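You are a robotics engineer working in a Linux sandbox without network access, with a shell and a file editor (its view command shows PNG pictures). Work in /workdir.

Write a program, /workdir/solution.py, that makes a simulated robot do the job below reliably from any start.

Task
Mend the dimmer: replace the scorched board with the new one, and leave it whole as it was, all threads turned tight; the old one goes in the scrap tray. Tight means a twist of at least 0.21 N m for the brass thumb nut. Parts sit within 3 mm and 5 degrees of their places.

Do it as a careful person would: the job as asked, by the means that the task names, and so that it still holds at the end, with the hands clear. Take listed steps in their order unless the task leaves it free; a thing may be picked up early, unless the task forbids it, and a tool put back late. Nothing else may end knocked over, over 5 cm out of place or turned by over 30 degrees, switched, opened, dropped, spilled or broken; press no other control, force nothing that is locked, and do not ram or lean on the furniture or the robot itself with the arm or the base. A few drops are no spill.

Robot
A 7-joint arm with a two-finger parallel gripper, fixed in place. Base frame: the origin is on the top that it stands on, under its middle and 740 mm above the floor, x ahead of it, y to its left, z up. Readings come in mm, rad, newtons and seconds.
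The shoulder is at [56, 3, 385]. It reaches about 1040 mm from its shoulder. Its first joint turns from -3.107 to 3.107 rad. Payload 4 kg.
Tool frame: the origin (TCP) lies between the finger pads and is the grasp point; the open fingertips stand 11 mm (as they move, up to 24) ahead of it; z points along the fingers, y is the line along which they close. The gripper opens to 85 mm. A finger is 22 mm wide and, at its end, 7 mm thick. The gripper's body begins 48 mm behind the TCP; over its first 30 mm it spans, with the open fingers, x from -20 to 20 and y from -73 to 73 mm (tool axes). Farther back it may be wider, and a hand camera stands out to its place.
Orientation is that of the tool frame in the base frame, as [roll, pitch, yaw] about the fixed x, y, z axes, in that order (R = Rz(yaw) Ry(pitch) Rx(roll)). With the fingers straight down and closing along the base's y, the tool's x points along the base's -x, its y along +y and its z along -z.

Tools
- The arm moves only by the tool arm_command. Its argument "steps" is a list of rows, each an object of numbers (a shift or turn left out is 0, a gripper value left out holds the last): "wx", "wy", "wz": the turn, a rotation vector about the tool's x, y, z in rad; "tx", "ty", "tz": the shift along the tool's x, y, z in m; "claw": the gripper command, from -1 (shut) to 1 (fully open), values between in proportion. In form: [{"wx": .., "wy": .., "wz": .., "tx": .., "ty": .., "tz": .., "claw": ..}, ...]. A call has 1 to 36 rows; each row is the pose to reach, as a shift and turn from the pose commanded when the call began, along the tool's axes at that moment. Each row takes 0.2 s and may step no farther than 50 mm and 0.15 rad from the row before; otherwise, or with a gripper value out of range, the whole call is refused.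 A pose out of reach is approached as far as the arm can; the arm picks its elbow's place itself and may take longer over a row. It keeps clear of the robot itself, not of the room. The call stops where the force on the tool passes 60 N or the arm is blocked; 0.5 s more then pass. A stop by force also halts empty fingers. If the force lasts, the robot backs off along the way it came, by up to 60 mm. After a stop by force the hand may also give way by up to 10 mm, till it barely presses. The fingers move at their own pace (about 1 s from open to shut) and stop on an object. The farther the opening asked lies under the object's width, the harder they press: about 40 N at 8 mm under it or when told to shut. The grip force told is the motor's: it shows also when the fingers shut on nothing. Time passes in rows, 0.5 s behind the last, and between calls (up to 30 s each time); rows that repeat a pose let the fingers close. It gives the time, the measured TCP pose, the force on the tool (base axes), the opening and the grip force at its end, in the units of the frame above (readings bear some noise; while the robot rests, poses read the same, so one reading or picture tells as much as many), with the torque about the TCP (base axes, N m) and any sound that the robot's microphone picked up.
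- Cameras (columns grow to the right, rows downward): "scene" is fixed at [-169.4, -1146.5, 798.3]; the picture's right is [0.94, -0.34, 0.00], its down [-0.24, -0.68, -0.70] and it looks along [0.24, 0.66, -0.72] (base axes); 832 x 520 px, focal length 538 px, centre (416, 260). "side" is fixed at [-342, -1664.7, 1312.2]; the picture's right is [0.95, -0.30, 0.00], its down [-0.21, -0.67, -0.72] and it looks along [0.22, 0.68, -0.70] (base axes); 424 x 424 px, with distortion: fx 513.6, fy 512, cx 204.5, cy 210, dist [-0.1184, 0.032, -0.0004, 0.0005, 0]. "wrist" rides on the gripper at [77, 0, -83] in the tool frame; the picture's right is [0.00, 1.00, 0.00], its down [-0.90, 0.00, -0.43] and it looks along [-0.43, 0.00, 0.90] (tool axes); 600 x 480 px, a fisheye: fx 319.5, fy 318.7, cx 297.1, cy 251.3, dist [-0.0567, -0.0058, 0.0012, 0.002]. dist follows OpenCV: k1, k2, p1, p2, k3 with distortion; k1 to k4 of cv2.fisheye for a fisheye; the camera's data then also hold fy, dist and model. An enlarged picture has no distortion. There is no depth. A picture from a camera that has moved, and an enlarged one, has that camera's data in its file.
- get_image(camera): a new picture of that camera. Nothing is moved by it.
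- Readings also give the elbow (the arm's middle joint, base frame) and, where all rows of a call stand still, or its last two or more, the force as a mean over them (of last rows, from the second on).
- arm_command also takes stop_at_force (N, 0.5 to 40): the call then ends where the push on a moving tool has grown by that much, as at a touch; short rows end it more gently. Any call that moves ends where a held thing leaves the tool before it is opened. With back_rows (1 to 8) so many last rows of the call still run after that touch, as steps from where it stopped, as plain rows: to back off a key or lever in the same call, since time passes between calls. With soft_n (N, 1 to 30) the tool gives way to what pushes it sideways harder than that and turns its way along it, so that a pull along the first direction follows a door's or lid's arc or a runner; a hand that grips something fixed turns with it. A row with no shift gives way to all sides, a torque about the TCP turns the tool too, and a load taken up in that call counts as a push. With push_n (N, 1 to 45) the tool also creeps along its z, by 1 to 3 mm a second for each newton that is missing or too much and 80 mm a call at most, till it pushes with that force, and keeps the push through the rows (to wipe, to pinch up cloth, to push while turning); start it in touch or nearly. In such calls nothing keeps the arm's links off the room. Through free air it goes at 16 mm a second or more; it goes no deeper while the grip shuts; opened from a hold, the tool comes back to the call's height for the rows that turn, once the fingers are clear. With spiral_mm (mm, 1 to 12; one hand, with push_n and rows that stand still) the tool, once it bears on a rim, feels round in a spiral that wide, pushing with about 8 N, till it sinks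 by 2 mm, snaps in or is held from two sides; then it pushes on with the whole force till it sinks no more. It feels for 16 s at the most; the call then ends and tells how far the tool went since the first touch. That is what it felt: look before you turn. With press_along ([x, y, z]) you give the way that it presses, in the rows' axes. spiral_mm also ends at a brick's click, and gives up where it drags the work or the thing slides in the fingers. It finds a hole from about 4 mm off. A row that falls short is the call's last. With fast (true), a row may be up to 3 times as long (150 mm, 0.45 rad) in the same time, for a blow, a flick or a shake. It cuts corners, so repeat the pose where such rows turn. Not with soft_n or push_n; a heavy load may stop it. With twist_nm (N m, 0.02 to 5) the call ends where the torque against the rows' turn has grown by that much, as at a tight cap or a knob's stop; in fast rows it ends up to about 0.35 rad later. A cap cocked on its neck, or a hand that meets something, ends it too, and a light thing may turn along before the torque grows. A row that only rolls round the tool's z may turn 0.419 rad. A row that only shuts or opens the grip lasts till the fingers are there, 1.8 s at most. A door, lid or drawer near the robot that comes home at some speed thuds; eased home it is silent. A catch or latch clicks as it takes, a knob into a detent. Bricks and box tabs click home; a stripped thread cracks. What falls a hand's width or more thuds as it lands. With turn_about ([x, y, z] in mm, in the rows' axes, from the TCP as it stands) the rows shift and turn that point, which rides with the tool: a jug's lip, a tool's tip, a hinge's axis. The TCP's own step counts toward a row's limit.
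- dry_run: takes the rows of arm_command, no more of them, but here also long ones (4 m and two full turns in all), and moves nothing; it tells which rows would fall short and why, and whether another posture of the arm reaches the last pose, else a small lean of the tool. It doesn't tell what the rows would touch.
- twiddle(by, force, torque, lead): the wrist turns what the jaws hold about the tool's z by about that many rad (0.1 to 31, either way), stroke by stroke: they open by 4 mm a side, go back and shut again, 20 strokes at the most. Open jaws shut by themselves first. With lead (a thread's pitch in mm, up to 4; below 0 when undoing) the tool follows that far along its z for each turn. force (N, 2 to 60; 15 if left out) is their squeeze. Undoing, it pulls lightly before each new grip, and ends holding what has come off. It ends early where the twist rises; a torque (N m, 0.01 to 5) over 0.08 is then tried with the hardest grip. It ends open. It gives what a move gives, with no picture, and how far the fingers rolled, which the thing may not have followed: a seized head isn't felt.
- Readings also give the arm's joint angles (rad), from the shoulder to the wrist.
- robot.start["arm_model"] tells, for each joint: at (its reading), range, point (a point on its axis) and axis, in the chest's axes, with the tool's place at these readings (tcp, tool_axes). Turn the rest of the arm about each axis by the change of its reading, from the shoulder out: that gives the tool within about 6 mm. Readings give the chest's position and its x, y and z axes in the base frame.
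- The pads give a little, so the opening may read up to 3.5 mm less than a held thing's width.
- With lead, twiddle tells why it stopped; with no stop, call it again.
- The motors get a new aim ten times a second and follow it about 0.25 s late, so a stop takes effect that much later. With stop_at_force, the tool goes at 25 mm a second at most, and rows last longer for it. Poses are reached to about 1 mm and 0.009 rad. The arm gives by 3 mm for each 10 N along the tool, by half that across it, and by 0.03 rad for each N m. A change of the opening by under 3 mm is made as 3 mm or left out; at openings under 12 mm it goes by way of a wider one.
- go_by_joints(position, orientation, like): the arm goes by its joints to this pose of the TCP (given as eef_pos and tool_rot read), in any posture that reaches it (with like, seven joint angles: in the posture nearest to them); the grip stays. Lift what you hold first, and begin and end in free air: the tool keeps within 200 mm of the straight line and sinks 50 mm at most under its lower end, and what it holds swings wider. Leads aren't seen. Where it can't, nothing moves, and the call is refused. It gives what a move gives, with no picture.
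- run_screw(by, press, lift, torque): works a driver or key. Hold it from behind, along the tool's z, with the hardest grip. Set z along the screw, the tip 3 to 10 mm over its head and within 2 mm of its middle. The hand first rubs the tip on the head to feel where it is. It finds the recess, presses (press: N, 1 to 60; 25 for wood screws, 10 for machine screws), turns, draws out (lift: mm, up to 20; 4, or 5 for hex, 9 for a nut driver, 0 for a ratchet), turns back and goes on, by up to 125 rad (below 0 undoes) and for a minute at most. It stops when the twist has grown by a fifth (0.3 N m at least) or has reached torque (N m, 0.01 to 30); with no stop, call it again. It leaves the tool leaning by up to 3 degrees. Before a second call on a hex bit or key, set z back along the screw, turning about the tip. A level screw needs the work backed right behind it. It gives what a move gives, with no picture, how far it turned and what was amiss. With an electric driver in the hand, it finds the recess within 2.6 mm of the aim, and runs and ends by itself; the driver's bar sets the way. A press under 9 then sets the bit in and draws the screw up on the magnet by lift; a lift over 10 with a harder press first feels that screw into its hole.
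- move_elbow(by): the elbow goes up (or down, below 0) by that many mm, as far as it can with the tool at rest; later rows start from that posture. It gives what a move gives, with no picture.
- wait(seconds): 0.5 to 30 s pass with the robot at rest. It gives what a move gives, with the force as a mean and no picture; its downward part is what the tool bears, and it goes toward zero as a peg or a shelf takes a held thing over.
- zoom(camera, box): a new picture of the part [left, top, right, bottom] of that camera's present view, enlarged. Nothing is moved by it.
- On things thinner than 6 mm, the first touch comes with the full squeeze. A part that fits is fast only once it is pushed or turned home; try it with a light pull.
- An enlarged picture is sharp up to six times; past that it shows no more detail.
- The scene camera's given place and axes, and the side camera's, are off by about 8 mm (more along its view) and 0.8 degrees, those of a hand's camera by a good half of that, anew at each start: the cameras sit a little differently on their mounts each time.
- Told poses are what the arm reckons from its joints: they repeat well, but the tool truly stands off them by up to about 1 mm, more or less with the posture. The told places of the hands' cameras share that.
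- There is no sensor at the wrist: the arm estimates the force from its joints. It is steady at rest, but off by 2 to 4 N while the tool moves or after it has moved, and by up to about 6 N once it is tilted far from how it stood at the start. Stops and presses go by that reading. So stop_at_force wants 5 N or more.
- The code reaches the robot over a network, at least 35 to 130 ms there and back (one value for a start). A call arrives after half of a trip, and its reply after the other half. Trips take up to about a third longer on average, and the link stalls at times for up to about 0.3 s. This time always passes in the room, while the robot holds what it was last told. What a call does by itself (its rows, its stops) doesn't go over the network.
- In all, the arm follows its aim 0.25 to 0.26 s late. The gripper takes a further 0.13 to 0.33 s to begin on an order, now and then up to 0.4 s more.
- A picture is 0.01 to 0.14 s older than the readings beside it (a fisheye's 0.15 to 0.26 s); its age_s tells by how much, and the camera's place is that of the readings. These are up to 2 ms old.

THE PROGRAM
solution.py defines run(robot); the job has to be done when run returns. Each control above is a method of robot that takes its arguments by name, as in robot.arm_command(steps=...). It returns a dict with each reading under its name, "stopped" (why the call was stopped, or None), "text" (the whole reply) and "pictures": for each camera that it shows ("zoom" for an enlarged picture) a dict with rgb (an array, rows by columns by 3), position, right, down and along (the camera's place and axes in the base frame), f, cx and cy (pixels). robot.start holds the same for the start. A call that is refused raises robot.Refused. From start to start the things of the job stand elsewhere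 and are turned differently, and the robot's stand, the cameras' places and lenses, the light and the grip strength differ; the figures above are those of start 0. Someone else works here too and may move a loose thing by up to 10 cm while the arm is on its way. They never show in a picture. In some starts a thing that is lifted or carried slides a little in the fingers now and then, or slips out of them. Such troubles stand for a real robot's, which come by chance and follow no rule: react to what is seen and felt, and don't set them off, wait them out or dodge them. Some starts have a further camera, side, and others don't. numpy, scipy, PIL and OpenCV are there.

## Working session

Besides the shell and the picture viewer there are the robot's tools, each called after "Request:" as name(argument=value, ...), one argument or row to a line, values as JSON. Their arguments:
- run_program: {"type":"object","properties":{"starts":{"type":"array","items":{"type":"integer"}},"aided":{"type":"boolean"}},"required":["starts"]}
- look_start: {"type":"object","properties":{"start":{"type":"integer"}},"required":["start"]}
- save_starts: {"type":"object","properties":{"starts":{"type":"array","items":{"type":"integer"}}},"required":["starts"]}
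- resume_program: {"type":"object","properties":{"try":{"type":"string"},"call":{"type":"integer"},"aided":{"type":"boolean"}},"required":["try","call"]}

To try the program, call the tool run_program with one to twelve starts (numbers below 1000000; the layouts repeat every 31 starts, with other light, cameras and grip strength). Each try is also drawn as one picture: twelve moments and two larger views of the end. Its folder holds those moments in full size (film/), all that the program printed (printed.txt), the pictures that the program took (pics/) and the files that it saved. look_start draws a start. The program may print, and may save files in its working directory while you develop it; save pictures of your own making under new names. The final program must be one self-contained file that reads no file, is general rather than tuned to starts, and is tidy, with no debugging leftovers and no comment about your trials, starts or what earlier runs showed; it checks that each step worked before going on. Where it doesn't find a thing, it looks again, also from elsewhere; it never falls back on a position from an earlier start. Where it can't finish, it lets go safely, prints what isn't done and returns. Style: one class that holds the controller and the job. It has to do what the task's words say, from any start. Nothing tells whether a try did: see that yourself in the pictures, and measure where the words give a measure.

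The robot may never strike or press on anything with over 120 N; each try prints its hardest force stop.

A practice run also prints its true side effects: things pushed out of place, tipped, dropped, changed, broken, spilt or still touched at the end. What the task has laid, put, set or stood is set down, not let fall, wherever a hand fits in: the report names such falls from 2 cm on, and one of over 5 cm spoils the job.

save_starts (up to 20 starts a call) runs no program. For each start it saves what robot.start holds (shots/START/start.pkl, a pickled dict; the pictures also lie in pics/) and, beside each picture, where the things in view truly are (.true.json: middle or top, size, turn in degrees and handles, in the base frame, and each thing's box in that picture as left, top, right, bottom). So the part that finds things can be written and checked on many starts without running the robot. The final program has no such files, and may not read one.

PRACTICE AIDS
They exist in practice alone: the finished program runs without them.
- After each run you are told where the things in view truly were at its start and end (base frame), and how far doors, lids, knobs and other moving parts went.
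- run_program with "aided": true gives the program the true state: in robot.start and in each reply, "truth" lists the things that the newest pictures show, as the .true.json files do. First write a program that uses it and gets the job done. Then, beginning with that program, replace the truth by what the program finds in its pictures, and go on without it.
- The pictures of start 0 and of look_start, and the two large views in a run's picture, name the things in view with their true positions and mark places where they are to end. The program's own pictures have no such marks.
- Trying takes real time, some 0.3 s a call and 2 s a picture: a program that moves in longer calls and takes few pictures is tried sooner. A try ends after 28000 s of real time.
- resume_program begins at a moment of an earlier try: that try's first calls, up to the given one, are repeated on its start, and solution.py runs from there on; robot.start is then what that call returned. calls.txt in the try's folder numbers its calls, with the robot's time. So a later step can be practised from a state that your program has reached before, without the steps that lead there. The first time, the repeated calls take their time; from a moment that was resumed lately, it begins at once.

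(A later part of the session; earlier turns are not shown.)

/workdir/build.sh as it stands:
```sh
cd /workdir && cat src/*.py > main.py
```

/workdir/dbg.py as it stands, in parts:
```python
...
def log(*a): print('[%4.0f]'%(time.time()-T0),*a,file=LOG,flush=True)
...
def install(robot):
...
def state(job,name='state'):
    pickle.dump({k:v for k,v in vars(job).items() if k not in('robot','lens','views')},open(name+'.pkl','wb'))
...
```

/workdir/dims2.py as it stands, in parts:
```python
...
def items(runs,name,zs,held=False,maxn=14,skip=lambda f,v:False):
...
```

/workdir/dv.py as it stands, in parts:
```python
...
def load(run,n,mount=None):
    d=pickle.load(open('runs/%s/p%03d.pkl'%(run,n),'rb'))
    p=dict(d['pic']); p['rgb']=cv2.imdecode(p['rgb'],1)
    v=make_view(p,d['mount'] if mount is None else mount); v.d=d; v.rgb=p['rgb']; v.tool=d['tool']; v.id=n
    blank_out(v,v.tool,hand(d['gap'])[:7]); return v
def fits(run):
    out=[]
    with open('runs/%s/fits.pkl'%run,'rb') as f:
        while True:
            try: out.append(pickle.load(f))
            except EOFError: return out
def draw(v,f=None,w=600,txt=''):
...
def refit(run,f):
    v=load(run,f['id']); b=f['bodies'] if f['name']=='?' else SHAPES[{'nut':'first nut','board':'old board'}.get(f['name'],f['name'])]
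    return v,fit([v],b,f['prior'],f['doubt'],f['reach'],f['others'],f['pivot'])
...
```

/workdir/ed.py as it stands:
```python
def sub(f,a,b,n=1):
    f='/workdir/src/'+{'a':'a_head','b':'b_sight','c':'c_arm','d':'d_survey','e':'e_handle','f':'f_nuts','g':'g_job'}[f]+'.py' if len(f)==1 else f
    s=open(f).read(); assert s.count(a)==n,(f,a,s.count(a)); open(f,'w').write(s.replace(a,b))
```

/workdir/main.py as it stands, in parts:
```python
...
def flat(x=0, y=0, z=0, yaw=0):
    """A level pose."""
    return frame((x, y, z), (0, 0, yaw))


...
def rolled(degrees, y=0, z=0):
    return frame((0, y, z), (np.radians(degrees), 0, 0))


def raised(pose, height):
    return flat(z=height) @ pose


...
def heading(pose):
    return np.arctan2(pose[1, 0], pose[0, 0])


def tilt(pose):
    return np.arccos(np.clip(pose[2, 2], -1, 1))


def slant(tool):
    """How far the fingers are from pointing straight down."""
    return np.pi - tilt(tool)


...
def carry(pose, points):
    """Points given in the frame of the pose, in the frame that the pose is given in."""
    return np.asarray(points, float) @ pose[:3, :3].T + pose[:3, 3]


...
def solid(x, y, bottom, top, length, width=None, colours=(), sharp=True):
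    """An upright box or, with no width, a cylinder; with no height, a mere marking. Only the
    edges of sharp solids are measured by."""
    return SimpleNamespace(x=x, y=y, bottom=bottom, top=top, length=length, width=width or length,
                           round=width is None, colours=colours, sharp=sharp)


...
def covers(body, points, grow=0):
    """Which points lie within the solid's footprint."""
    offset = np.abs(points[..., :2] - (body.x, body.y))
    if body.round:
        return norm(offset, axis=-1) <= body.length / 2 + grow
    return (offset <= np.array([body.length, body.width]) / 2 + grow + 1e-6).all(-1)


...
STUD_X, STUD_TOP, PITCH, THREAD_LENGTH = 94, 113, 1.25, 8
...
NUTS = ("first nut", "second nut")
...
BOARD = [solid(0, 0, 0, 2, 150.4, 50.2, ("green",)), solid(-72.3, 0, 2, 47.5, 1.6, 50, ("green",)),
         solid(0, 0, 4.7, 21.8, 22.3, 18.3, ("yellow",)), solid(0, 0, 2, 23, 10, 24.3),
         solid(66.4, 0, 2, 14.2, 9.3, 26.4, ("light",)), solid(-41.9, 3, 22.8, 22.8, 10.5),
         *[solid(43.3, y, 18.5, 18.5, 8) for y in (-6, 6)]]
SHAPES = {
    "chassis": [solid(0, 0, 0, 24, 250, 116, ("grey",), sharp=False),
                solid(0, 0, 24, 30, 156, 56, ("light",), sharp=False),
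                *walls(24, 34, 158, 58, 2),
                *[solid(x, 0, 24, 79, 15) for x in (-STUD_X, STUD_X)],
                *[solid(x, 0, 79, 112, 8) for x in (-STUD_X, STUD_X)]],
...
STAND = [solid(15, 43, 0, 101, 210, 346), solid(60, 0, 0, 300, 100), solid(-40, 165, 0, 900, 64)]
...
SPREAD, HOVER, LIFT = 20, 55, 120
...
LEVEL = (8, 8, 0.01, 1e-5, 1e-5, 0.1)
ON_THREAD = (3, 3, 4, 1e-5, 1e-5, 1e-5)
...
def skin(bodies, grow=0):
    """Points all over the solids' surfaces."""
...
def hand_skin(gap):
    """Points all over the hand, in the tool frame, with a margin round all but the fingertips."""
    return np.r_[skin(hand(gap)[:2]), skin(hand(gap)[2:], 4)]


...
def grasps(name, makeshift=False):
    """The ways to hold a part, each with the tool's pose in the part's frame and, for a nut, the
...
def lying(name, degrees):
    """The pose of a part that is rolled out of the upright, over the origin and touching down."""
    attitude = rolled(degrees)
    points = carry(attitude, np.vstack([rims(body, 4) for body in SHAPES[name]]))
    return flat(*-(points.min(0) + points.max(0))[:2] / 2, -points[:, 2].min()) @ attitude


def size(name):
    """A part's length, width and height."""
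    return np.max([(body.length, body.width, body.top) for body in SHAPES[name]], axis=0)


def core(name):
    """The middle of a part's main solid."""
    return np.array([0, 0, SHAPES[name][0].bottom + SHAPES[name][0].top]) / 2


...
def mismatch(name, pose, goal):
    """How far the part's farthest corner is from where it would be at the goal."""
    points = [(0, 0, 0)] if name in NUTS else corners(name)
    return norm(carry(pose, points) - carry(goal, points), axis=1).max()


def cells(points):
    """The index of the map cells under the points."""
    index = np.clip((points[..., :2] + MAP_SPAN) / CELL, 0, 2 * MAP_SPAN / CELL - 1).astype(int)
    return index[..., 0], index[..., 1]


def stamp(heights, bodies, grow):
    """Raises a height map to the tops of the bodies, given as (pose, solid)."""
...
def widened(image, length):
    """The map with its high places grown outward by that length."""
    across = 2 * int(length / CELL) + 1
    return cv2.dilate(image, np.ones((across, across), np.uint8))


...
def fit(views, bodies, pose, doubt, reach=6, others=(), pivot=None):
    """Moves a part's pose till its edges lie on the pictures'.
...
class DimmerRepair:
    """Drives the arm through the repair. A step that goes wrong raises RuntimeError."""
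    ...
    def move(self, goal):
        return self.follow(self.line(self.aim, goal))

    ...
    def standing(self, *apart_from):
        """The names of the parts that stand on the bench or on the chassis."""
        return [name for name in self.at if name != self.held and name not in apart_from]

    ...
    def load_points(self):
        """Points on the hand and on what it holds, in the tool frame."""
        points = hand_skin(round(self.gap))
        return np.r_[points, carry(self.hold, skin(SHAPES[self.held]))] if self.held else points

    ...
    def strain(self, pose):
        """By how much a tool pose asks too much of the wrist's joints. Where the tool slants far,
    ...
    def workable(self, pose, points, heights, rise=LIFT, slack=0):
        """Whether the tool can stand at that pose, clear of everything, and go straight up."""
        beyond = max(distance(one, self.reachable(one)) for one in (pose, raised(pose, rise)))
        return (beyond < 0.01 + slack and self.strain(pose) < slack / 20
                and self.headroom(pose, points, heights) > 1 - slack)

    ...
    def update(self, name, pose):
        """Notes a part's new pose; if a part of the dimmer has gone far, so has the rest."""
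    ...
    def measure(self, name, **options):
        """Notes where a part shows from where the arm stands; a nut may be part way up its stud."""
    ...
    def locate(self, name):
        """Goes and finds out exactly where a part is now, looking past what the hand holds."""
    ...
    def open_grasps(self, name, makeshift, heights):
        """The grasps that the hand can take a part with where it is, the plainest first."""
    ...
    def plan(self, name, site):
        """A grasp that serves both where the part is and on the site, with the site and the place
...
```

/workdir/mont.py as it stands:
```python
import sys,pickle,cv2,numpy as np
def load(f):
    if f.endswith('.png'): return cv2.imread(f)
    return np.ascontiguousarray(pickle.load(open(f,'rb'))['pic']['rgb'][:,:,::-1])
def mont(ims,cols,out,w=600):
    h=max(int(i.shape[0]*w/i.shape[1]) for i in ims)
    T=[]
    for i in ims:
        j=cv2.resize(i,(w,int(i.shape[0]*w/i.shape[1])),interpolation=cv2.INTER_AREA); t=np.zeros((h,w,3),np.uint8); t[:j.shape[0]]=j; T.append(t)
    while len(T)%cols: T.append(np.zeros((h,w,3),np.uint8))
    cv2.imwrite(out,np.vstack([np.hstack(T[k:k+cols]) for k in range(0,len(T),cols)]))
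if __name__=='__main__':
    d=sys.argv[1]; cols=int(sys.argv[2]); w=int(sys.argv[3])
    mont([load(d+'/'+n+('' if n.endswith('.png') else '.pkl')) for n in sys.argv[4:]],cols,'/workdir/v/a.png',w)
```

View /workdir/v/c.png

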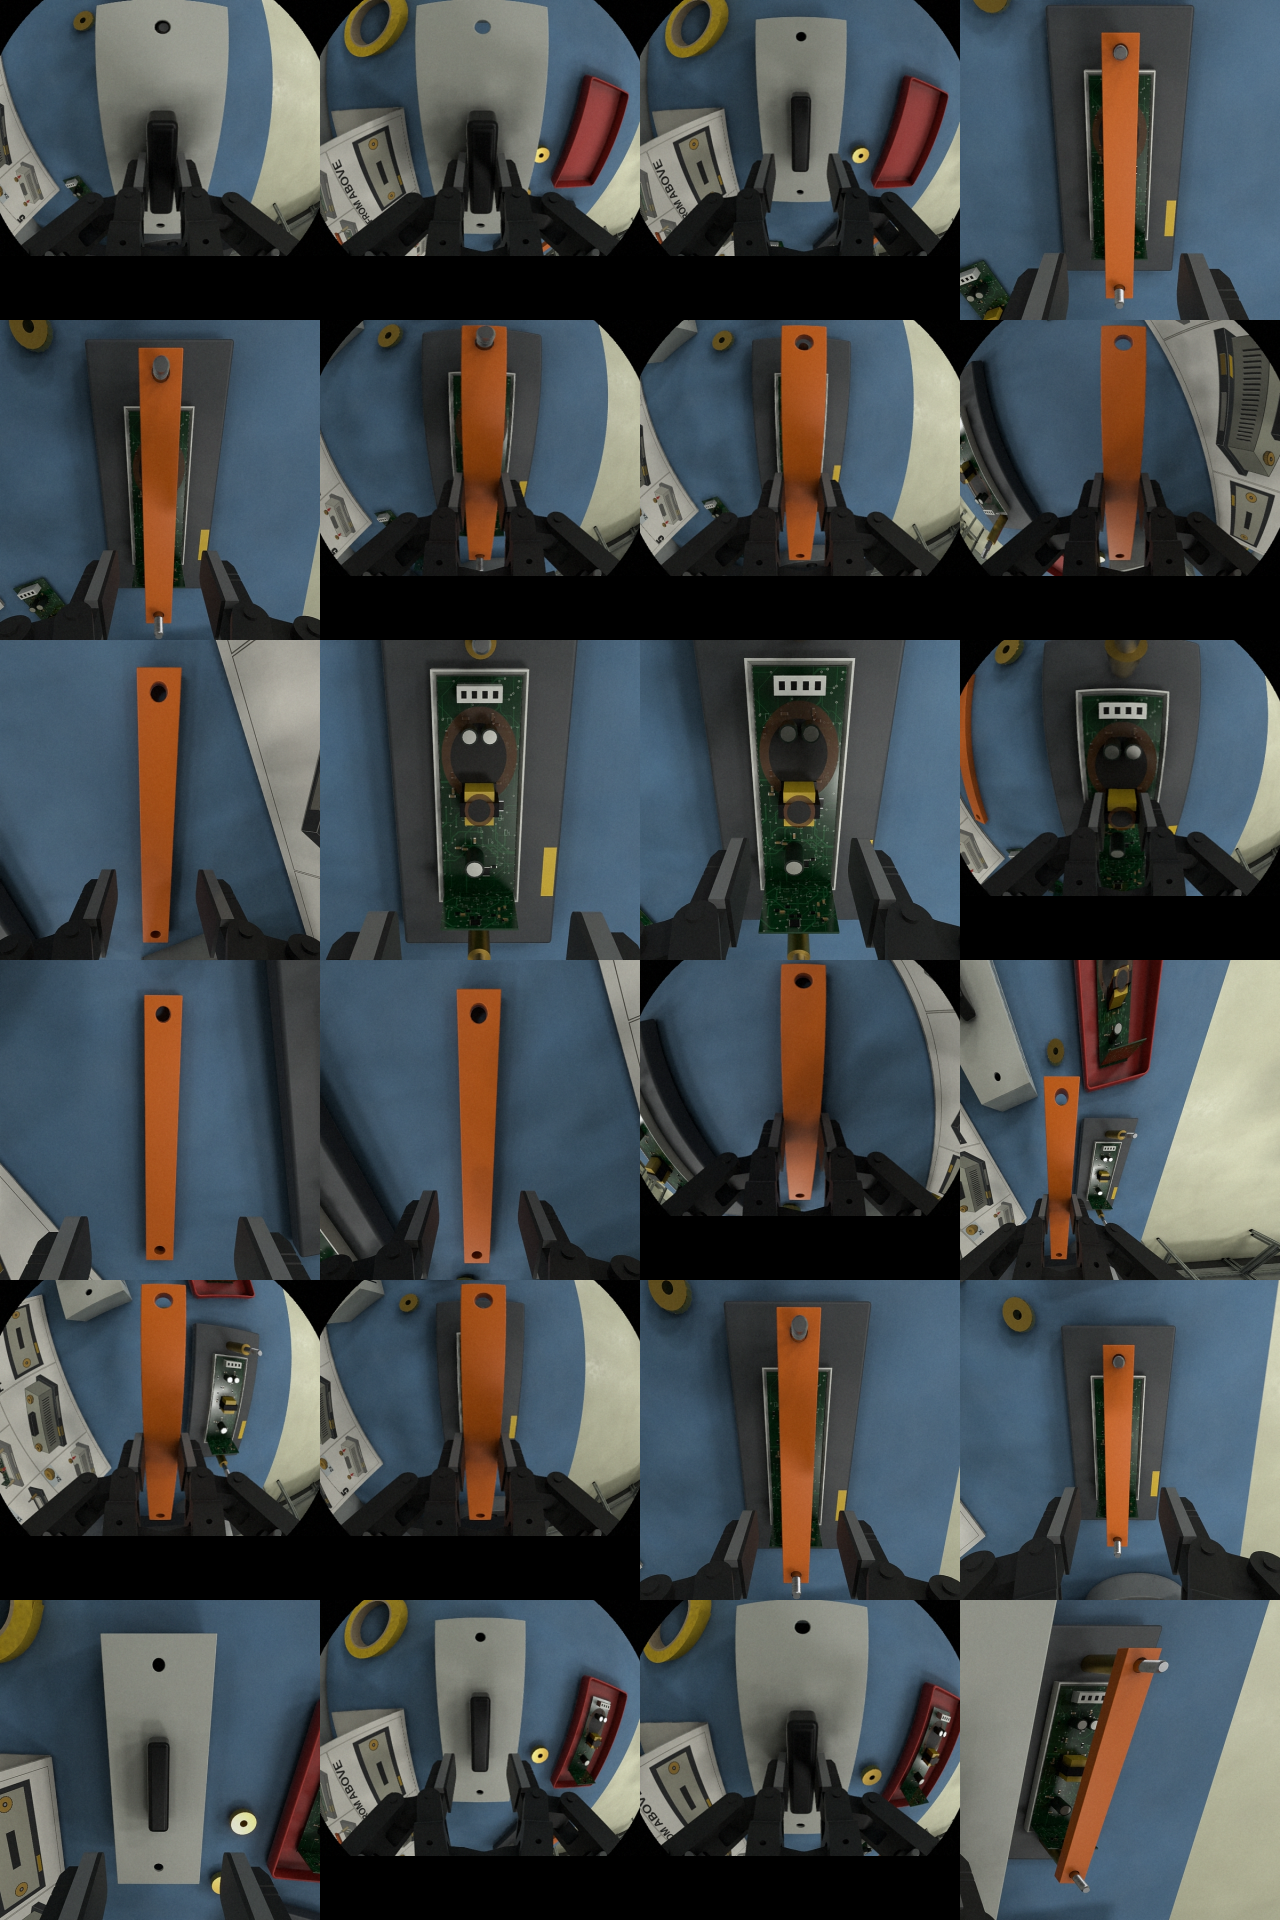

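```bash
cd /workdir && python mont.py runs/046_start127/pics 3 330 406_zoom.png 411_zoom.png 424_zoom.png 428_zoom.png 429_wrist.png 432_zoom.png; for i in 406_zoom 411_zoom 424_zoom 428_zoom 432_zoom 437_zoom; do cut -c1-45 runs/046_start127/pics/$i.json; echo; done
```

```text
{"position": [537.8, 135.4, 261.5], "right": 

{"position": [368.1, 198.2, 163.9], "right": 

{"position": [486.0, -33.6, 282.4], "right": 

{"position": [538.8, 135.6, 260.7], "right": 

{"position": [497.9, 91.5, 260.7], "right": [

{"position": [329.3, 160.8, 164.4], "right": 
```

View /workdir/v/a.png

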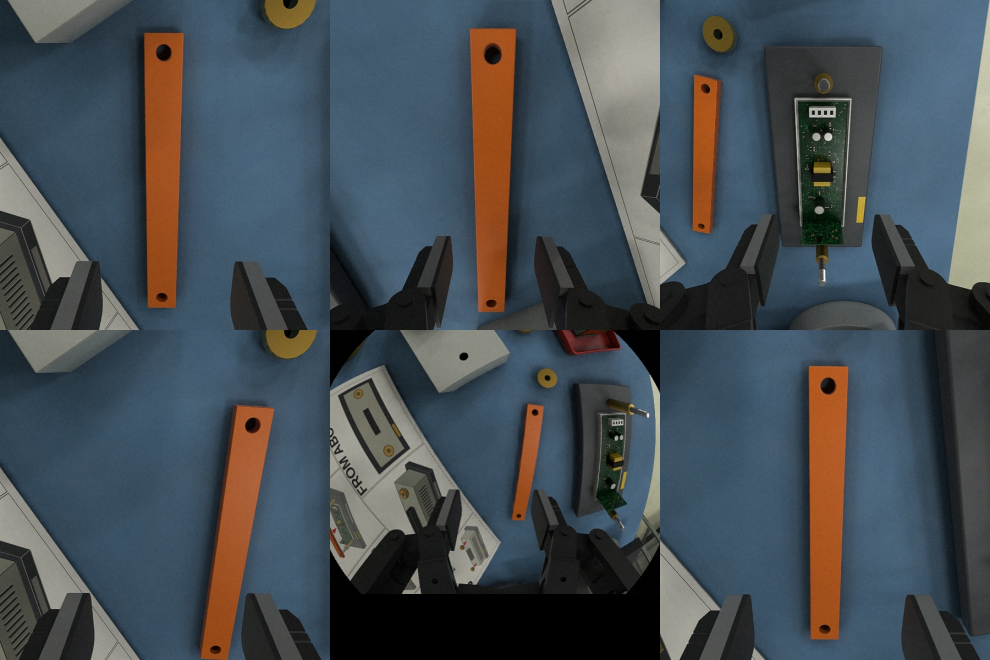

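```bash
cd /workdir && python - <<'E'
from dv import *
ims=[]
for run,i in (('045_start112',93),('041_start80',58),('040_start67',65),('043_start105',60),('045_start110',49),('040_start69',50)):
    f=[f for f in fits(run) if f['id']==i]; f=max(f,key=lambda x:x['q']); v,r=refit(run,f); ims.append(draw(v,r,430))
    print(run,i,'%.2f %.2f'%(f['q'],r.quality),v.focal,v.rgb.shape,v.rgb.mean().round())
mont(ims,3,'v/a.png',430)
E
```

```text
045_start112 93 0.47 0.47 [475.4 475.4] (600, 600, 3) 74.0
041_start80 58 0.52 0.54 [435.8 435.8] (600, 600, 3) 71.0
040_start67 65 0.52 0.53 [319.5 318.7] (480, 600, 3) 83.0
043_start105 60 0.54 0.55 [454.2 454.2] (600, 600, 3) 83.0
045_start110 49 0.54 0.55 [319.5 318.7] (480, 600, 3) 71.0
040_start69 50 0.58 0.59 [545.1 545.1] (600, 600, 3) 67.0
```

View /workdir/v/a.png

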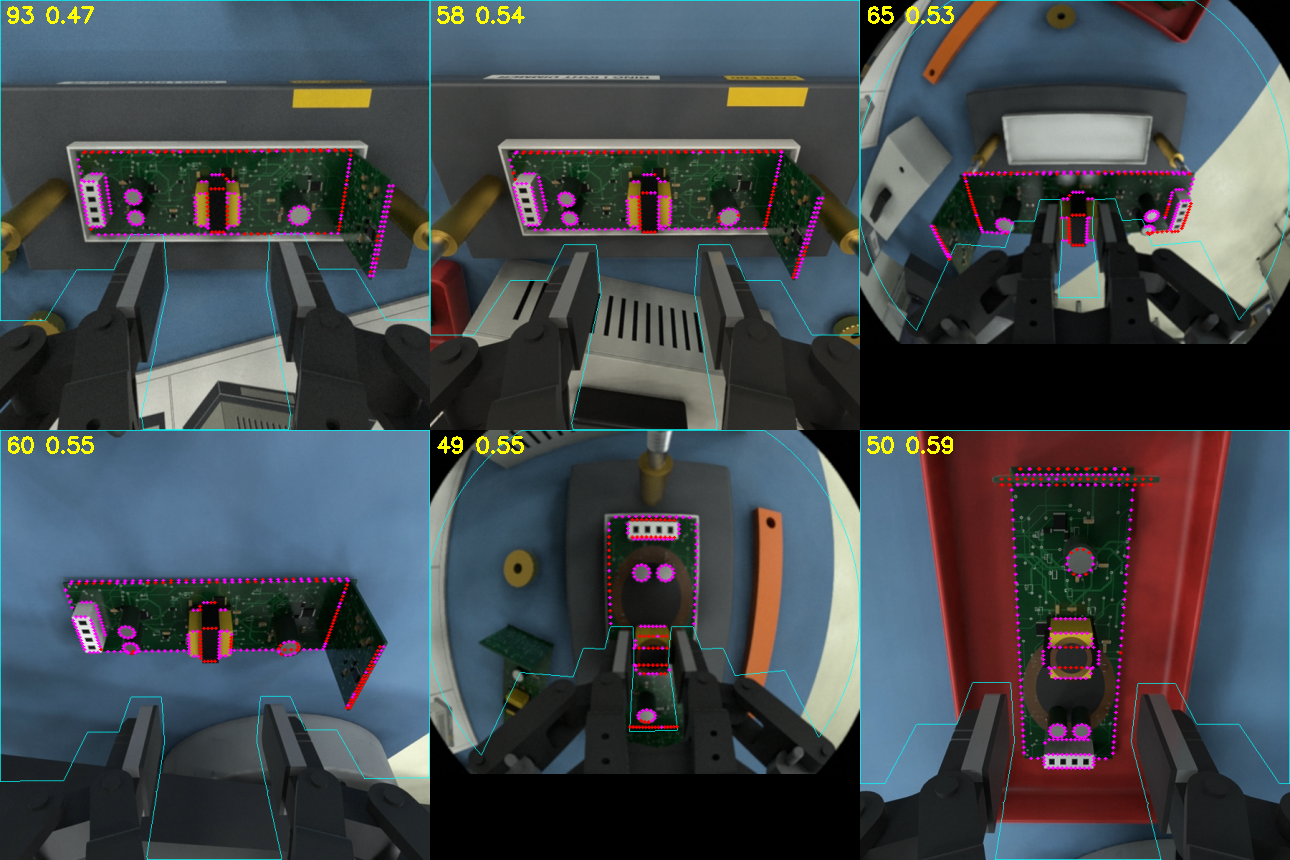

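```bash
cd /workdir && cat > t_b.py <<'E'
from dv import *
import re
part=int(sys.argv[1])
A=[solid(0, 0, 0, 2, 150.4, 50.2, ("green",)), solid(-72.3, 0, 0, 47.5, 1.6, 50, ("green",)),
         solid(0, 0, 4.7, 21.8, 22.3, 18.3, ("yellow",)), solid(0, 0, 0, 23, 10, 24.3),*BOARD[4:]]
B=A[:3]+[solid(0, 0, 0, 23, 10, 24.3,sharp=False)]+A[4:]
out=[]
for d in sorted(glob.glob('runs/04[0-5]_*/fits.pkl'))[part::2]:
    run=d.split('/')[1]; F=[f for f in fits(run) if f['name']=='board']
    cnt={}
    for f in F: cnt[f['id']]=cnt.get(f['id'],0)+1
    seen=set()
    for f in F:
        if cnt[f['id']]>2 or f['id'] in seen: continue
        seen.add(f['id']); v=load(run,f['id']); row=[run,f['id'],f['pivot'] is not None,f['reach']]
        rs=[fit([v],m,f['prior'],f['doubt'],f['reach'],f['others'],f['pivot']) for m in (BOARD,A,B)]
        row+=[[r.quality for r in rs],[mismatch('old board',r.pose,rs[0].pose) for r in rs[1:]]]
        # the same look with the board displaced
        w=[]
        if f['pivot'] is None and f['reach']==4:
            for sh in (flat(9),flat(0,9),flat(-16,3),flat(yaw=np.pi)):
                w.append([fit([v],m,rs[0].pose@sh,f['doubt'],f['reach'],f['others']) for m in (BOARD,A,B)])
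                w[-1]=[r.quality*(mismatch('old board',r.pose,rs[0].pose)>2) for r in w[-1]]
        out.append(row+[w])
pickle.dump(out,open('/tmp/tb%d.pkl'%part,'wb'))
E
export OMP_NUM_THREADS=1; (python t_b.py 0 & python t_b.py 1; wait); python - <<'E'
import pickle,numpy as np
np.set_printoptions(suppress=True,precision=2,linewidth=200)
R=pickle.load(open('/tmp/tb0.pkl','rb'))+pickle.load(open('/tmp/tb1.pkl','rb'))
for lab,sel in (('held',lambda r:r[2]),('close',lambda r:not r[2] and r[3]==4),('far',lambda r:not r[2] and r[3]!=4)):
    S=[r for r in R if sel(r) and r[4][0]>0.44]; q=np.array([r[4] for r in S]); m=np.array([r[5] for r in S])
    print(lab,len(S)); print(np.percentile(q,[0,1,5,50],axis=0).T,'shift',np.percentile(m,[50,95,100],axis=0).T.ravel())
print('bad',np.array([r[4] for r in R if r[4][0]<=0.44]).T)
w=np.array([r[6] for r in R if r[6] and r[4][0]>.44]); print(w.shape); print(np.percentile(w,[50,99,100],axis=0).transpose(2,1,0).reshape(3,-1))
E
```

```text
held 347
[[0.53 0.57 0.63 0.83]
 [0.54 0.6  0.66 0.87]
 [0.57 0.61 0.71 0.91]] shift [0.11 0.46 5.54 0.15 0.67 5.83]
close 207
[[0.47 0.55 0.62 0.83]
 [0.45 0.57 0.64 0.85]
 [0.49 0.58 0.65 0.87]] shift [0.01 0.1  2.66 0.03 0.12 2.66]
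far 277
[[0.58 0.65 0.73 0.86]
 [0.57 0.68 0.74 0.9 ]
 [0.51 0.65 0.75 0.91]] shift [0.01 0.02 0.47 0.01 0.07 1.12]
bad [[0.3  0.02 0.01 0.21 0.19 0.29 0.43 0.41 0.42 0.41 0.41 0.43 0.43]
 [0.31 0.01 0.01 0.23 0.21 0.3  0.4  0.41 0.42 0.43 0.41 0.76 0.42]
 [0.32 0.02 0.01 0.15 0.21 0.31 0.39 0.45 0.41 0.43 0.39 0.77 0.38]]
(207, 4, 3)
[[0.37 0.61 0.65 0.38 0.58 0.65 0.37 0.53 0.56 0.56 0.69 0.71]
 [0.4  0.66 0.67 0.39 0.58 0.63 0.37 0.53 0.54 0.58 0.72 0.74]
 [0.4  0.66 0.7  0.4  0.57 0.69 0.37 0.53 0.53 0.57 0.71 0.74]]
```

```bash
cd /workdir && python - <<'E'
from ed import sub
sub('d','def sight(self, name, pose, doubt=LEVEL, reach=4, least=0.45):','def sight(self, name, pose, doubt=LEVEL, reach=4, least=0.4):')
sub('d','return self.measure(name, reach=9)\n','return self.measure(name, reach=9, least=0.45)\n')
sub('e','if best.quality > 0.45 else None','if best.quality > 0.4 else None')
sub('e','''            goal = raised(self.sight("stud", raised(goal, -THREAD_LENGTH)), THREAD_LENGTH)
''','''            goal = self.sight_stud(goal)
''')
sub('e','''    def set_down(self, site):
''','''    def sight_stud(self, goal):
        """The held nut's goal, corrected by a look at the stud. The more the camera leans over the
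        nut, the farther the hand draws back to see past it; a hidden stud is left to be felt."""
        above, points, heights = self.aim, self.load_points(), self.heights()
        for back in 55 * max(above[2, 0], 0) + np.array([0, 15, 30]):
            tool = flat(*carry(flat(yaw=heading(above)), (-back, 0, 0))) @ above
            if self.workable(tool, points, heights, 0):
                self.move(tool)
            with suppress(RuntimeError):
                goal = raised(self.sight("stud", raised(goal, -THREAD_LENGTH)), THREAD_LENGTH)
                break
        self.move(above)
        return goal

    def check_place(self, name, goal, guided):
        """Raises unless a part that has been let go shows at its goal, from here or elsewhere."""
        try:
            seen = self.sight(name, goal, ON_THREAD if name in NUTS else LEVEL, 4 if guided else 9)
        except RuntimeError:
            self.locate(name)
            seen = self.at[name]
        if mismatch(name, seen, goal) > (3.5 if guided else 20):
            self.at[name] = seen
            raise RuntimeError(f"the {name} does not sit in its place")

    def set_down(self, site):
''')
sub('e','''        seen = self.sight(name, goal, ON_THREAD if name in NUTS else LEVEL, 4 if guided else 9)
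        if guided and mismatch(name, seen, goal) > 3.5:
            self.at[name] = seen
            raise RuntimeError(f"the {name} does not sit in its place")
        if guided:
''','''        self.check_place(name, goal, guided)
        if guided:
''')
E
sh build.sh; awk 'length>100' main.py; diff old045.py main.py | grep -c '^[<>]'
# wrapper for this test: in the second start the stud and post-release looks are made to fail
cat > solution.py <<'E'
import sys; sys.path.insert(0,'/workdir')
import dbg, main as M, inspect
def run(robot):
    spy=dbg.install(robot); j=M.DimmerRepair(spy)
    ch=[t for t in robot.start.get('truth',[]) ]
    blind=abs(robot.start['eef_pos'][1])<300
    if blind:
        s=M.DimmerRepair.sight
        def sight(self,name,*a,**k):
            if inspect.stack()[1].function in('sight_stud','check_place'):
                dbg.log('forced miss',name); raise RuntimeError('forced')
            return s(self,name,*a,**k)
        M.DimmerRepair.sight=sight
    print('blind',blind)
    try: j.run()
    finally: dbg.state(j)
E
python - <<'E'
import pickle,glob
for s in (131%31,123%31):
    for f in glob.glob('/workdir/shots/%d/start.pkl'%s): print(s,pickle.load(open(f,'rb'))['eef_pos'])
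E
```

```text
38
7 [34.0, -458.5, 361.0]
30 [539.0, -214.2, 272.2]
```

Request:
run_program(
  starts=[131,123],
  aided=true,
)

```text
start 131: the program ran to its end; ended at 1195 s after 604 calls; force stops 0; side effects: none; picture: runs/047_start131/film.png
truly, at the start (base frame, mm): dimmer chassis middle [133.0, -655.0, 57.0], turned 75.0 degrees; new board middle [-41.0, -676.0, 24.0], turned 125.0 degrees; vented cover middle [133.0, -655.0, 72.0], turned 75.0 degrees; brass thumb nut middle [108.0, -746.0, 103.0], turned 75.0 degrees; brass thumb nut middle [157.0, -564.0, 103.0], turned 75.0 degrees; scrap top [92.0, -249.0, 4.0], turned -85.0 degrees; leaflet middle [-244.0, -450.0, 133.0], turned 96.0 degrees; scrap tray middle [92.0, -249.0, 13.0], turned -85.0 degrees; masking tape middle [-256.0, -55.0, 13.0], turned 90.0 degrees
truly, at the end (base frame, mm): dimmer chassis middle [133.0, -655.0, 57.0], turned 75.0 degrees; new board middle [132.0, -656.0, 54.0], turned 75.0 degrees; vented cover middle [132.0, -656.0, 72.0], turned 75.0 degrees; brass thumb nut middle [108.0, -746.0, 103.0], turned -164.0 degrees; brass thumb nut middle [157.0, -565.0, 103.0], turned 39.0 degrees; scorched board middle [92.0, -250.0, 28.0], turned 95.0 degrees; scrap top [92.0, -249.0, 4.0], turned -85.0 degrees; scrap tray middle [92.0, -249.0, 13.0], turned -85.0 degrees; leaflet middle [-244.0, -450.0, 133.0], turned 96.0 degrees
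blind False
The dimmer is mended.

start 123: the program ran to its end; ended at 922 s after 254 calls; force stops 0; side effects: none; picture: runs/047_start123/film.png
truly, at the start (base frame, mm): dimmer chassis middle [452.0, 8.0, 57.0], turned 11.0 degrees; new board middle [243.0, 21.0, 24.0], turned 66.0 degrees; vented cover middle [452.0, 8.0, 72.0], turned 11.0 degrees; brass thumb nut middle [360.0, -11.0, 103.0], turned 11.0 degrees; brass thumb nut middle [544.0, 26.0, 103.0], turned 11.0 degrees; scrap top [720.0, 42.0, 4.0], turned -20.0 degrees
truly, at the end (base frame, mm): dimmer chassis middle [452.0, 8.0, 57.0], turned 11.0 degrees; new board middle [243.0, 21.0, 24.0], turned 66.0 degrees; vented cover middle [452.0, 8.0, 72.0], turned 11.0 degrees; brass thumb nut middle [458.0, 85.0, 15.0], turned -54.0 degrees; brass thumb nut middle [544.0, 26.0, 103.0], turned 11.0 degrees; scrap top [720.0, 42.0, 4.0], turned -20.0 degrees; leaflet middle [598.0, 317.0, 133.0], turned 4.0 degrees; scrap tray middle [720.0, 42.0, 13.0], turned -20.0 degrees
blind False
Trouble: the first nut is not between the fingers.
Trouble: there is no way to move the first nut.
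Trouble: there is no way to move the first nut.
Trouble: there is no way to move the first nut.
Trouble: there is no way to move the first nut.
Trouble: there is no way to move the first nut.
Trouble: there is no way to move the first nut.
Trouble: there is no way to move the first nut.
Not done: take the first nut out; take the second nut out; take the cover out; take the bar out; take the old board out; put the new board in; put the bar in; put the cover in; put the first nut in; put the second nut in.
```

```bash
cd /workdir && grep -n "stud" runs/047_start131/log.txt | cut -c1-150; grep -n -E "!!|^\[ *[0-9]+\] (locate|pick|set_down)" runs/047_start123/log.txt | head -14 | cut -c1-130; python - <<'E'
from dv import *
run='047_start123'; S=pickle.load(open(f'runs/{run}/state.pkl','rb'))
n=len(glob.glob(f'runs/{run}/p*.pkl')); print(n)
c=S['at']['chassis']; T=inv(c)@S['at']['first nut']; print(T, carry(T,core('first nut')))
ims=[draw(load(run,i),None,400) for i in (n-2,n-1,n)]
mont(ims,3,'v/a.png',400)
E
```

```text
720:[ 826]  fit p081 stud  q 0.94 n 30 [ 107.89 -746.53   95.     14.95] change [-0.17 -0.03 -0.    0.   -0.    0.01]
914:[1040]  fit p090 stud  q 0.93 n 45 [ 157.01 -565.26   95.   -165.05] change [-0.02  0.36 -0.   -0.    0.    0.01]
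28:[  45] locate cover
76:[  86] locate tray
82:[  95] locate new board
93:[ 107] locate first nut
155:[ 223] set_down bench
161:[ 234] !! set_down raised the first nut is not between the fingers
162:[ 234] !! take_off raised the first nut is not between the fingers
169:[ 236] locate first nut
521:[ 369] !! take_off raised there is no way to move the first nut
526:[ 386] locate first nut
768:[ 503] !! take_off raised there is no way to move the first nut
773:[ 519] locate first nut
1238:[ 675] !! take_off raised there is no way to move the first nut
1243:[ 689] locate first nut
64
[[-0.41  0.    0.91 13.54]
 [ 0.91  0.    0.41 70.95]
 [ 0.    1.   -0.   14.3 ]
 [ 0.    0.    0.    1.  ]] [23.3  75.35 14.3 ]
```

View /workdir/v/a.png

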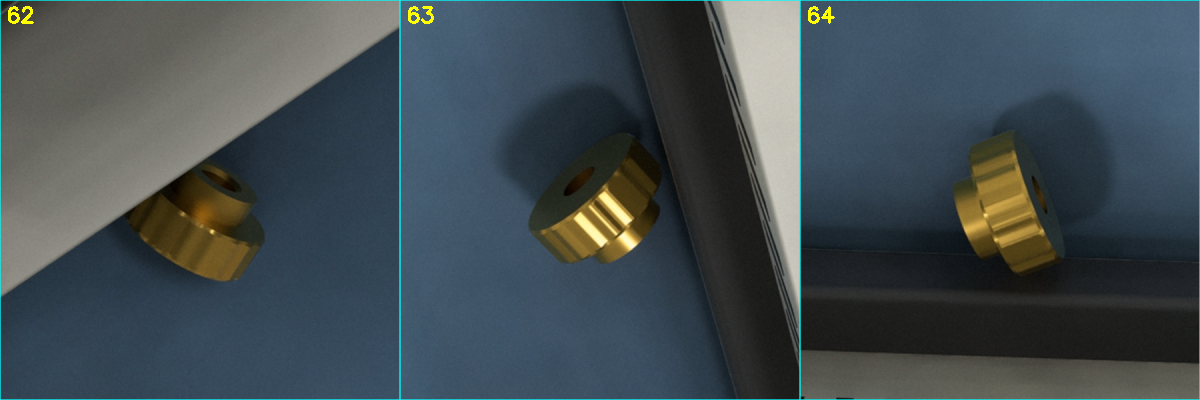

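```bash
cd /workdir && cp main.py old047.py && python - <<'E'
from ed import sub
sub('a','''    **dict.fromkeys(NUTS, [(rolled(-90 * side, -7 * side, 10.7) @ flat(yaw=np.pi / 2), 29.5)
                           for side in (-1, 1)]
''','''    **dict.fromkeys(NUTS, [(rolled(-90 * side, -7 * side, z) @ flat(yaw=yaw), width) for side in (-1, 1)
                           for z, yaw, width in ((10.7, np.pi / 2, 29.5), (8, 0, 16))]
'''.replace('''[(rolled(-90 * side, -7 * side, z) @ flat(yaw=yaw), width) for side in (-1, 1)
                           for z,''','''[(rolled(-90 * side, -7 * side, z) @ flat(yaw=yaw), width)
                           for side in (-1, 1)
                           for z,'''))
sub('a','(0, 28, 104, 180)','(0, 28, 90, 104, 180)')
sub('a','''    shifts = (0, -45, 45, -80, 80) if name == "bar" else (0,)
    return [(flat(x) @ tips, width, cost + abs(x) / 30 + (SPREAD - spread) / 6, spread)
''','''    shifts = {"bar": (0, -45, 45, -80, 80), **dict.fromkeys(NUTS, (0, -6, 6))}.get(name, [0])
    return [(tips @ flat(x), width, cost + 7 * abs(x) / size(name)[0] + (SPREAD - spread) / 6, spread)
'''.replace('''    return [(tips @ flat(x), width, cost + 7 * abs(x) / size(name)[0] + (SPREAD - spread) / 6, spread)
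''','''    length = size(name)[0]
    return [(tips @ flat(x), width, cost + 7 * abs(x) / length + (SPREAD - spread) / 6, spread)
'''))
sub('a','spin = np.arctan2(-tips[1, 1], tips[0, 1]) if name in NUTS else 0','spin = np.arctan2(-tips[1, 1], tips[0, 1] + 1e-6) if name in NUTS else 0')
E
sh build.sh; awk 'length>100' main.py
cat > t_roll.py <<'E'
import sys,glob,pickle,time,importlib,numpy as np
M=importlib.import_module(sys.argv[1]); N=int(sys.argv[2])
rng=np.random.default_rng(5); runs=sorted(glob.glob('runs/04[235]_*/state.pkl')); res=[]
while len(res)<N:
    f=runs[rng.integers(len(runs))]; S=pickle.load(open(f,'rb')); P=sorted(glob.glob(f.replace('state.pkl','p*.pkl')))
    d=pickle.load(open(P[rng.integers(22,len(P))],'rb'))
    if d['held'] not in M.NUTS: continue
    j=M.DimmerRepair.__new__(M.DimmerRepair); vars(j).update(S); j.at=dict(d['at']); j.mounted=set(d['mounted']); name=d['held']; j.held=None; j.fallen={name}
    bodies=j.bodies(j.standing(name))+[(M.flat(),b) for b in M.STAND]
    H=M.stamp(-M.widened(-j.ground,12),bodies,-0.6)
    p=j.at['chassis'][:3,3]+np.r_[rng.uniform(-200,200,2),0]; a=rng.uniform(0,7); roll=[90,90,90,0,180][rng.integers(5)]
    body=M.skin(M.SHAPES[name]); way=M.flat(*p,a); hit=False
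    for s in range(0,300):
        T=way@M.flat(s)@M.lying(name,roll); pts=M.carry(T,body)
        if not j.bench[M.cells(T[:3,3])]: break
        if (H[M.cells(pts)]>pts[:,2]+1).any(): hit=s>0; break
    if not hit: continue
    j.at[name]=way@M.flat(s-1)@M.lying(name,roll)
    c=pts[H[M.cells(pts)]>pts[:,2]+1][0]; what='mapped' if j.ground[M.cells(c)]>0 else 'stand' if M.covers(M.STAND[0],c,3) else min(j.standing(name,'bench'),key=lambda n:np.linalg.norm(M.carry(j.at[n],M.skin(M.SHAPES[n]))-c,axis=1).min())
    t=time.time()
    try: g,_,goal=j.plan(name,'bench'); r='w%.0f->%.0f'%(g.width,np.degrees(M.tilt(goal)))
    except RuntimeError: r='NONE'
    res.append((roll,what,r,time.time()-t))
import collections
for k,v in sorted(collections.Counter((r[0],r[2]) for r in res).items()): print(k,v,end='; ')
print('\nfails',collections.Counter((r[0],r[1]) for r in res if r[2]=='NONE'),'\nall',collections.Counter(r[1] for r in res),'\ntime',np.percentile([r[3] for r in res],[50,90,100]).round(1))
E
export OMP_NUM_THREADS=1; (timeout 560 python t_roll.py old047 60 > /tmp/r0.txt 2>&1 & timeout 560 python t_roll.py main 60 > /tmp/r1.txt 2>&1; wait); cat /tmp/r0.txt /tmp/r1.txt
```

```text
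(0, 'NONE') 3; (0, 'w30->0') 5; (90, 'NONE') 31; (90, 'w30->0') 3; (90, 'w30->104') 1; (90, 'w30->28') 2; (180, 'NONE') 10; (180, 'w30->104') 5; 
fails Counter({(90, 'chassis'): 19, (90, 'mapped'): 8, (180, 'chassis'): 6, (180, 'tray'): 3, (90, 'tray'): 2, (180, 'stand'): 1, (0, 'stand'): 1, (0, 'mapped'): 1, (90, 'second nut'): 1, (90, 'new board'): 1, (0, 'chassis'): 1}) 
all Counter({'chassis': 29, 'mapped': 20, 'tray': 6, 'stand': 2, 'new board': 2, 'second nut': 1}) 
time [ 6.3  8.9 10.5]
```

```bash
cd /workdir && cat > t_123.py <<'E'
import sys,pickle,time,cProfile,pstats,numpy as np,main as M
S=pickle.load(open('runs/047_start123/state.pkl','rb')); j=M.DimmerRepair.__new__(M.DimmerRepair); vars(j).update(S)
name='first nut'; t=time.time(); G=M.grasps(name,True); print(len(G),'%.1fs'%(time.time()-t),len(M.hand_skin(36)))
H=j.heights(name); t=time.time(); O=list(j.open_grasps(name,True,H)); print(len(O),'%.1fs'%(time.time()-t),[(g.width,g.opening,round(np.degrees(M.slant(j.at[name]@g.pose)))) for g in O[:12]])
pr=cProfile.Profile(); pr.enable(); t=time.time()
g,_,goal=j.plan(name,'bench'); pr.disable(); print(g.width,g.opening,np.degrees(M.tilt(goal)),goal[:3,3],'%.1fs'%(time.time()-t))
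pstats.Stats(pr).sort_stats('cumtime').print_stats(9)
E
OMP_NUM_THREADS=1 timeout 500 python t_123.py 2>&1 | cut -c1-220 | grep -v '^$'
```

```text
2788 0.7s 3712
0 1.5s []
Traceback (most recent call last):
  File "/workdir/t_123.py", line 6, in <module>
    g,_,goal=j.plan(name,'bench'); pr.disable(); print(g.width,g.opening,np.degrees(M.tilt(goal)),goal[:3,3],'%.1fs'%(time.time()-t))
             ~~~~~~^^^^^^^^^^^^^^
  File "/workdir/main.py", line 1329, in plan
    raise RuntimeError(f"there is no way to move the {name}")
RuntimeError: there is no way to move the first nut
```

```bash
cd /workdir && cat > t_123b.py <<'E'
import sys,pickle,time,numpy as np,main as M
np.set_printoptions(suppress=True,precision=1,linewidth=200)
S=pickle.load(open('runs/047_start123/state.pkl','rb')); j=M.DimmerRepair.__new__(M.DimmerRepair); vars(j).update(S)
name='first nut'; G=M.grasps(name,True); H=j.heights(name); R=[]
for g in G:
    T=j.at[name]@g.pose; P=M.hand_skin(g.opening); W=M.carry(T,P); c=W[:,2]-H[M.cells(W)]
    if g.width==16: R.append(((c<1).sum(),g.opening,round(np.degrees(M.slant(T))),round(g.cost,1),P[c<1].mean(0) if (c<1).any() else 0,M.carry(np.linalg.inv(j.at['chassis']),W[c<1])[:,1].min() if (c<1).any() else 0,j.strain(T).round(2)))
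R.sort(key=lambda r:r[0]); print(len(R))
for r in R[:10]: print(r)
E
python t_123b.py
```

```text
268
(np.int64(2), 24, 21, np.float64(4.9), array([-11. , -19.5,  23.5]), np.float64(59.02011504377403), np.float64(-0.52))
(np.int64(2), 24, 21, np.float64(4.9), array([11. , 19.5, 23.5]), np.float64(59.02011504377403), np.float64(-1.24))
(np.int64(3), 36, 21, np.float64(2.9), array([-11. , -23. ,  22.7]), np.float64(56.80141028379792), np.float64(-0.52))
(np.int64(3), 36, 21, np.float64(2.9), array([11. , 23. , 22.7]), np.float64(56.80141028379792), np.float64(-1.24))
(np.int64(8), 24, 14, np.float64(4.4), array([-20. , -54.1, -25.2]), np.float64(41.05278236673768), np.float64(-0.5))
(np.int64(9), 24, 21, np.float64(3.5), array([-14.7, -40.1,  -4.6]), np.float64(42.77512219893154), np.float64(-0.51))
(np.int64(9), 24, 21, np.float64(3.5), array([14.7, 40.1, -4.6]), np.float64(42.775122198931555), np.float64(-1.25))
(np.int64(10), 36, 14, np.float64(2.4), array([-19.4, -52.3, -20.6]), np.float64(41.05278236673768), np.float64(-0.5))
(np.int64(12), 24, 14, np.float64(4.4), array([ 45.3,  41.3, -37.5]), np.float64(-2.3623758213906), np.float64(-1.26))
(np.int64(13), 36, 21, np.float64(1.5), array([-13.9, -41.4,  -2.8]), np.float64(42.77512219893154), np.float64(-0.51))
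```

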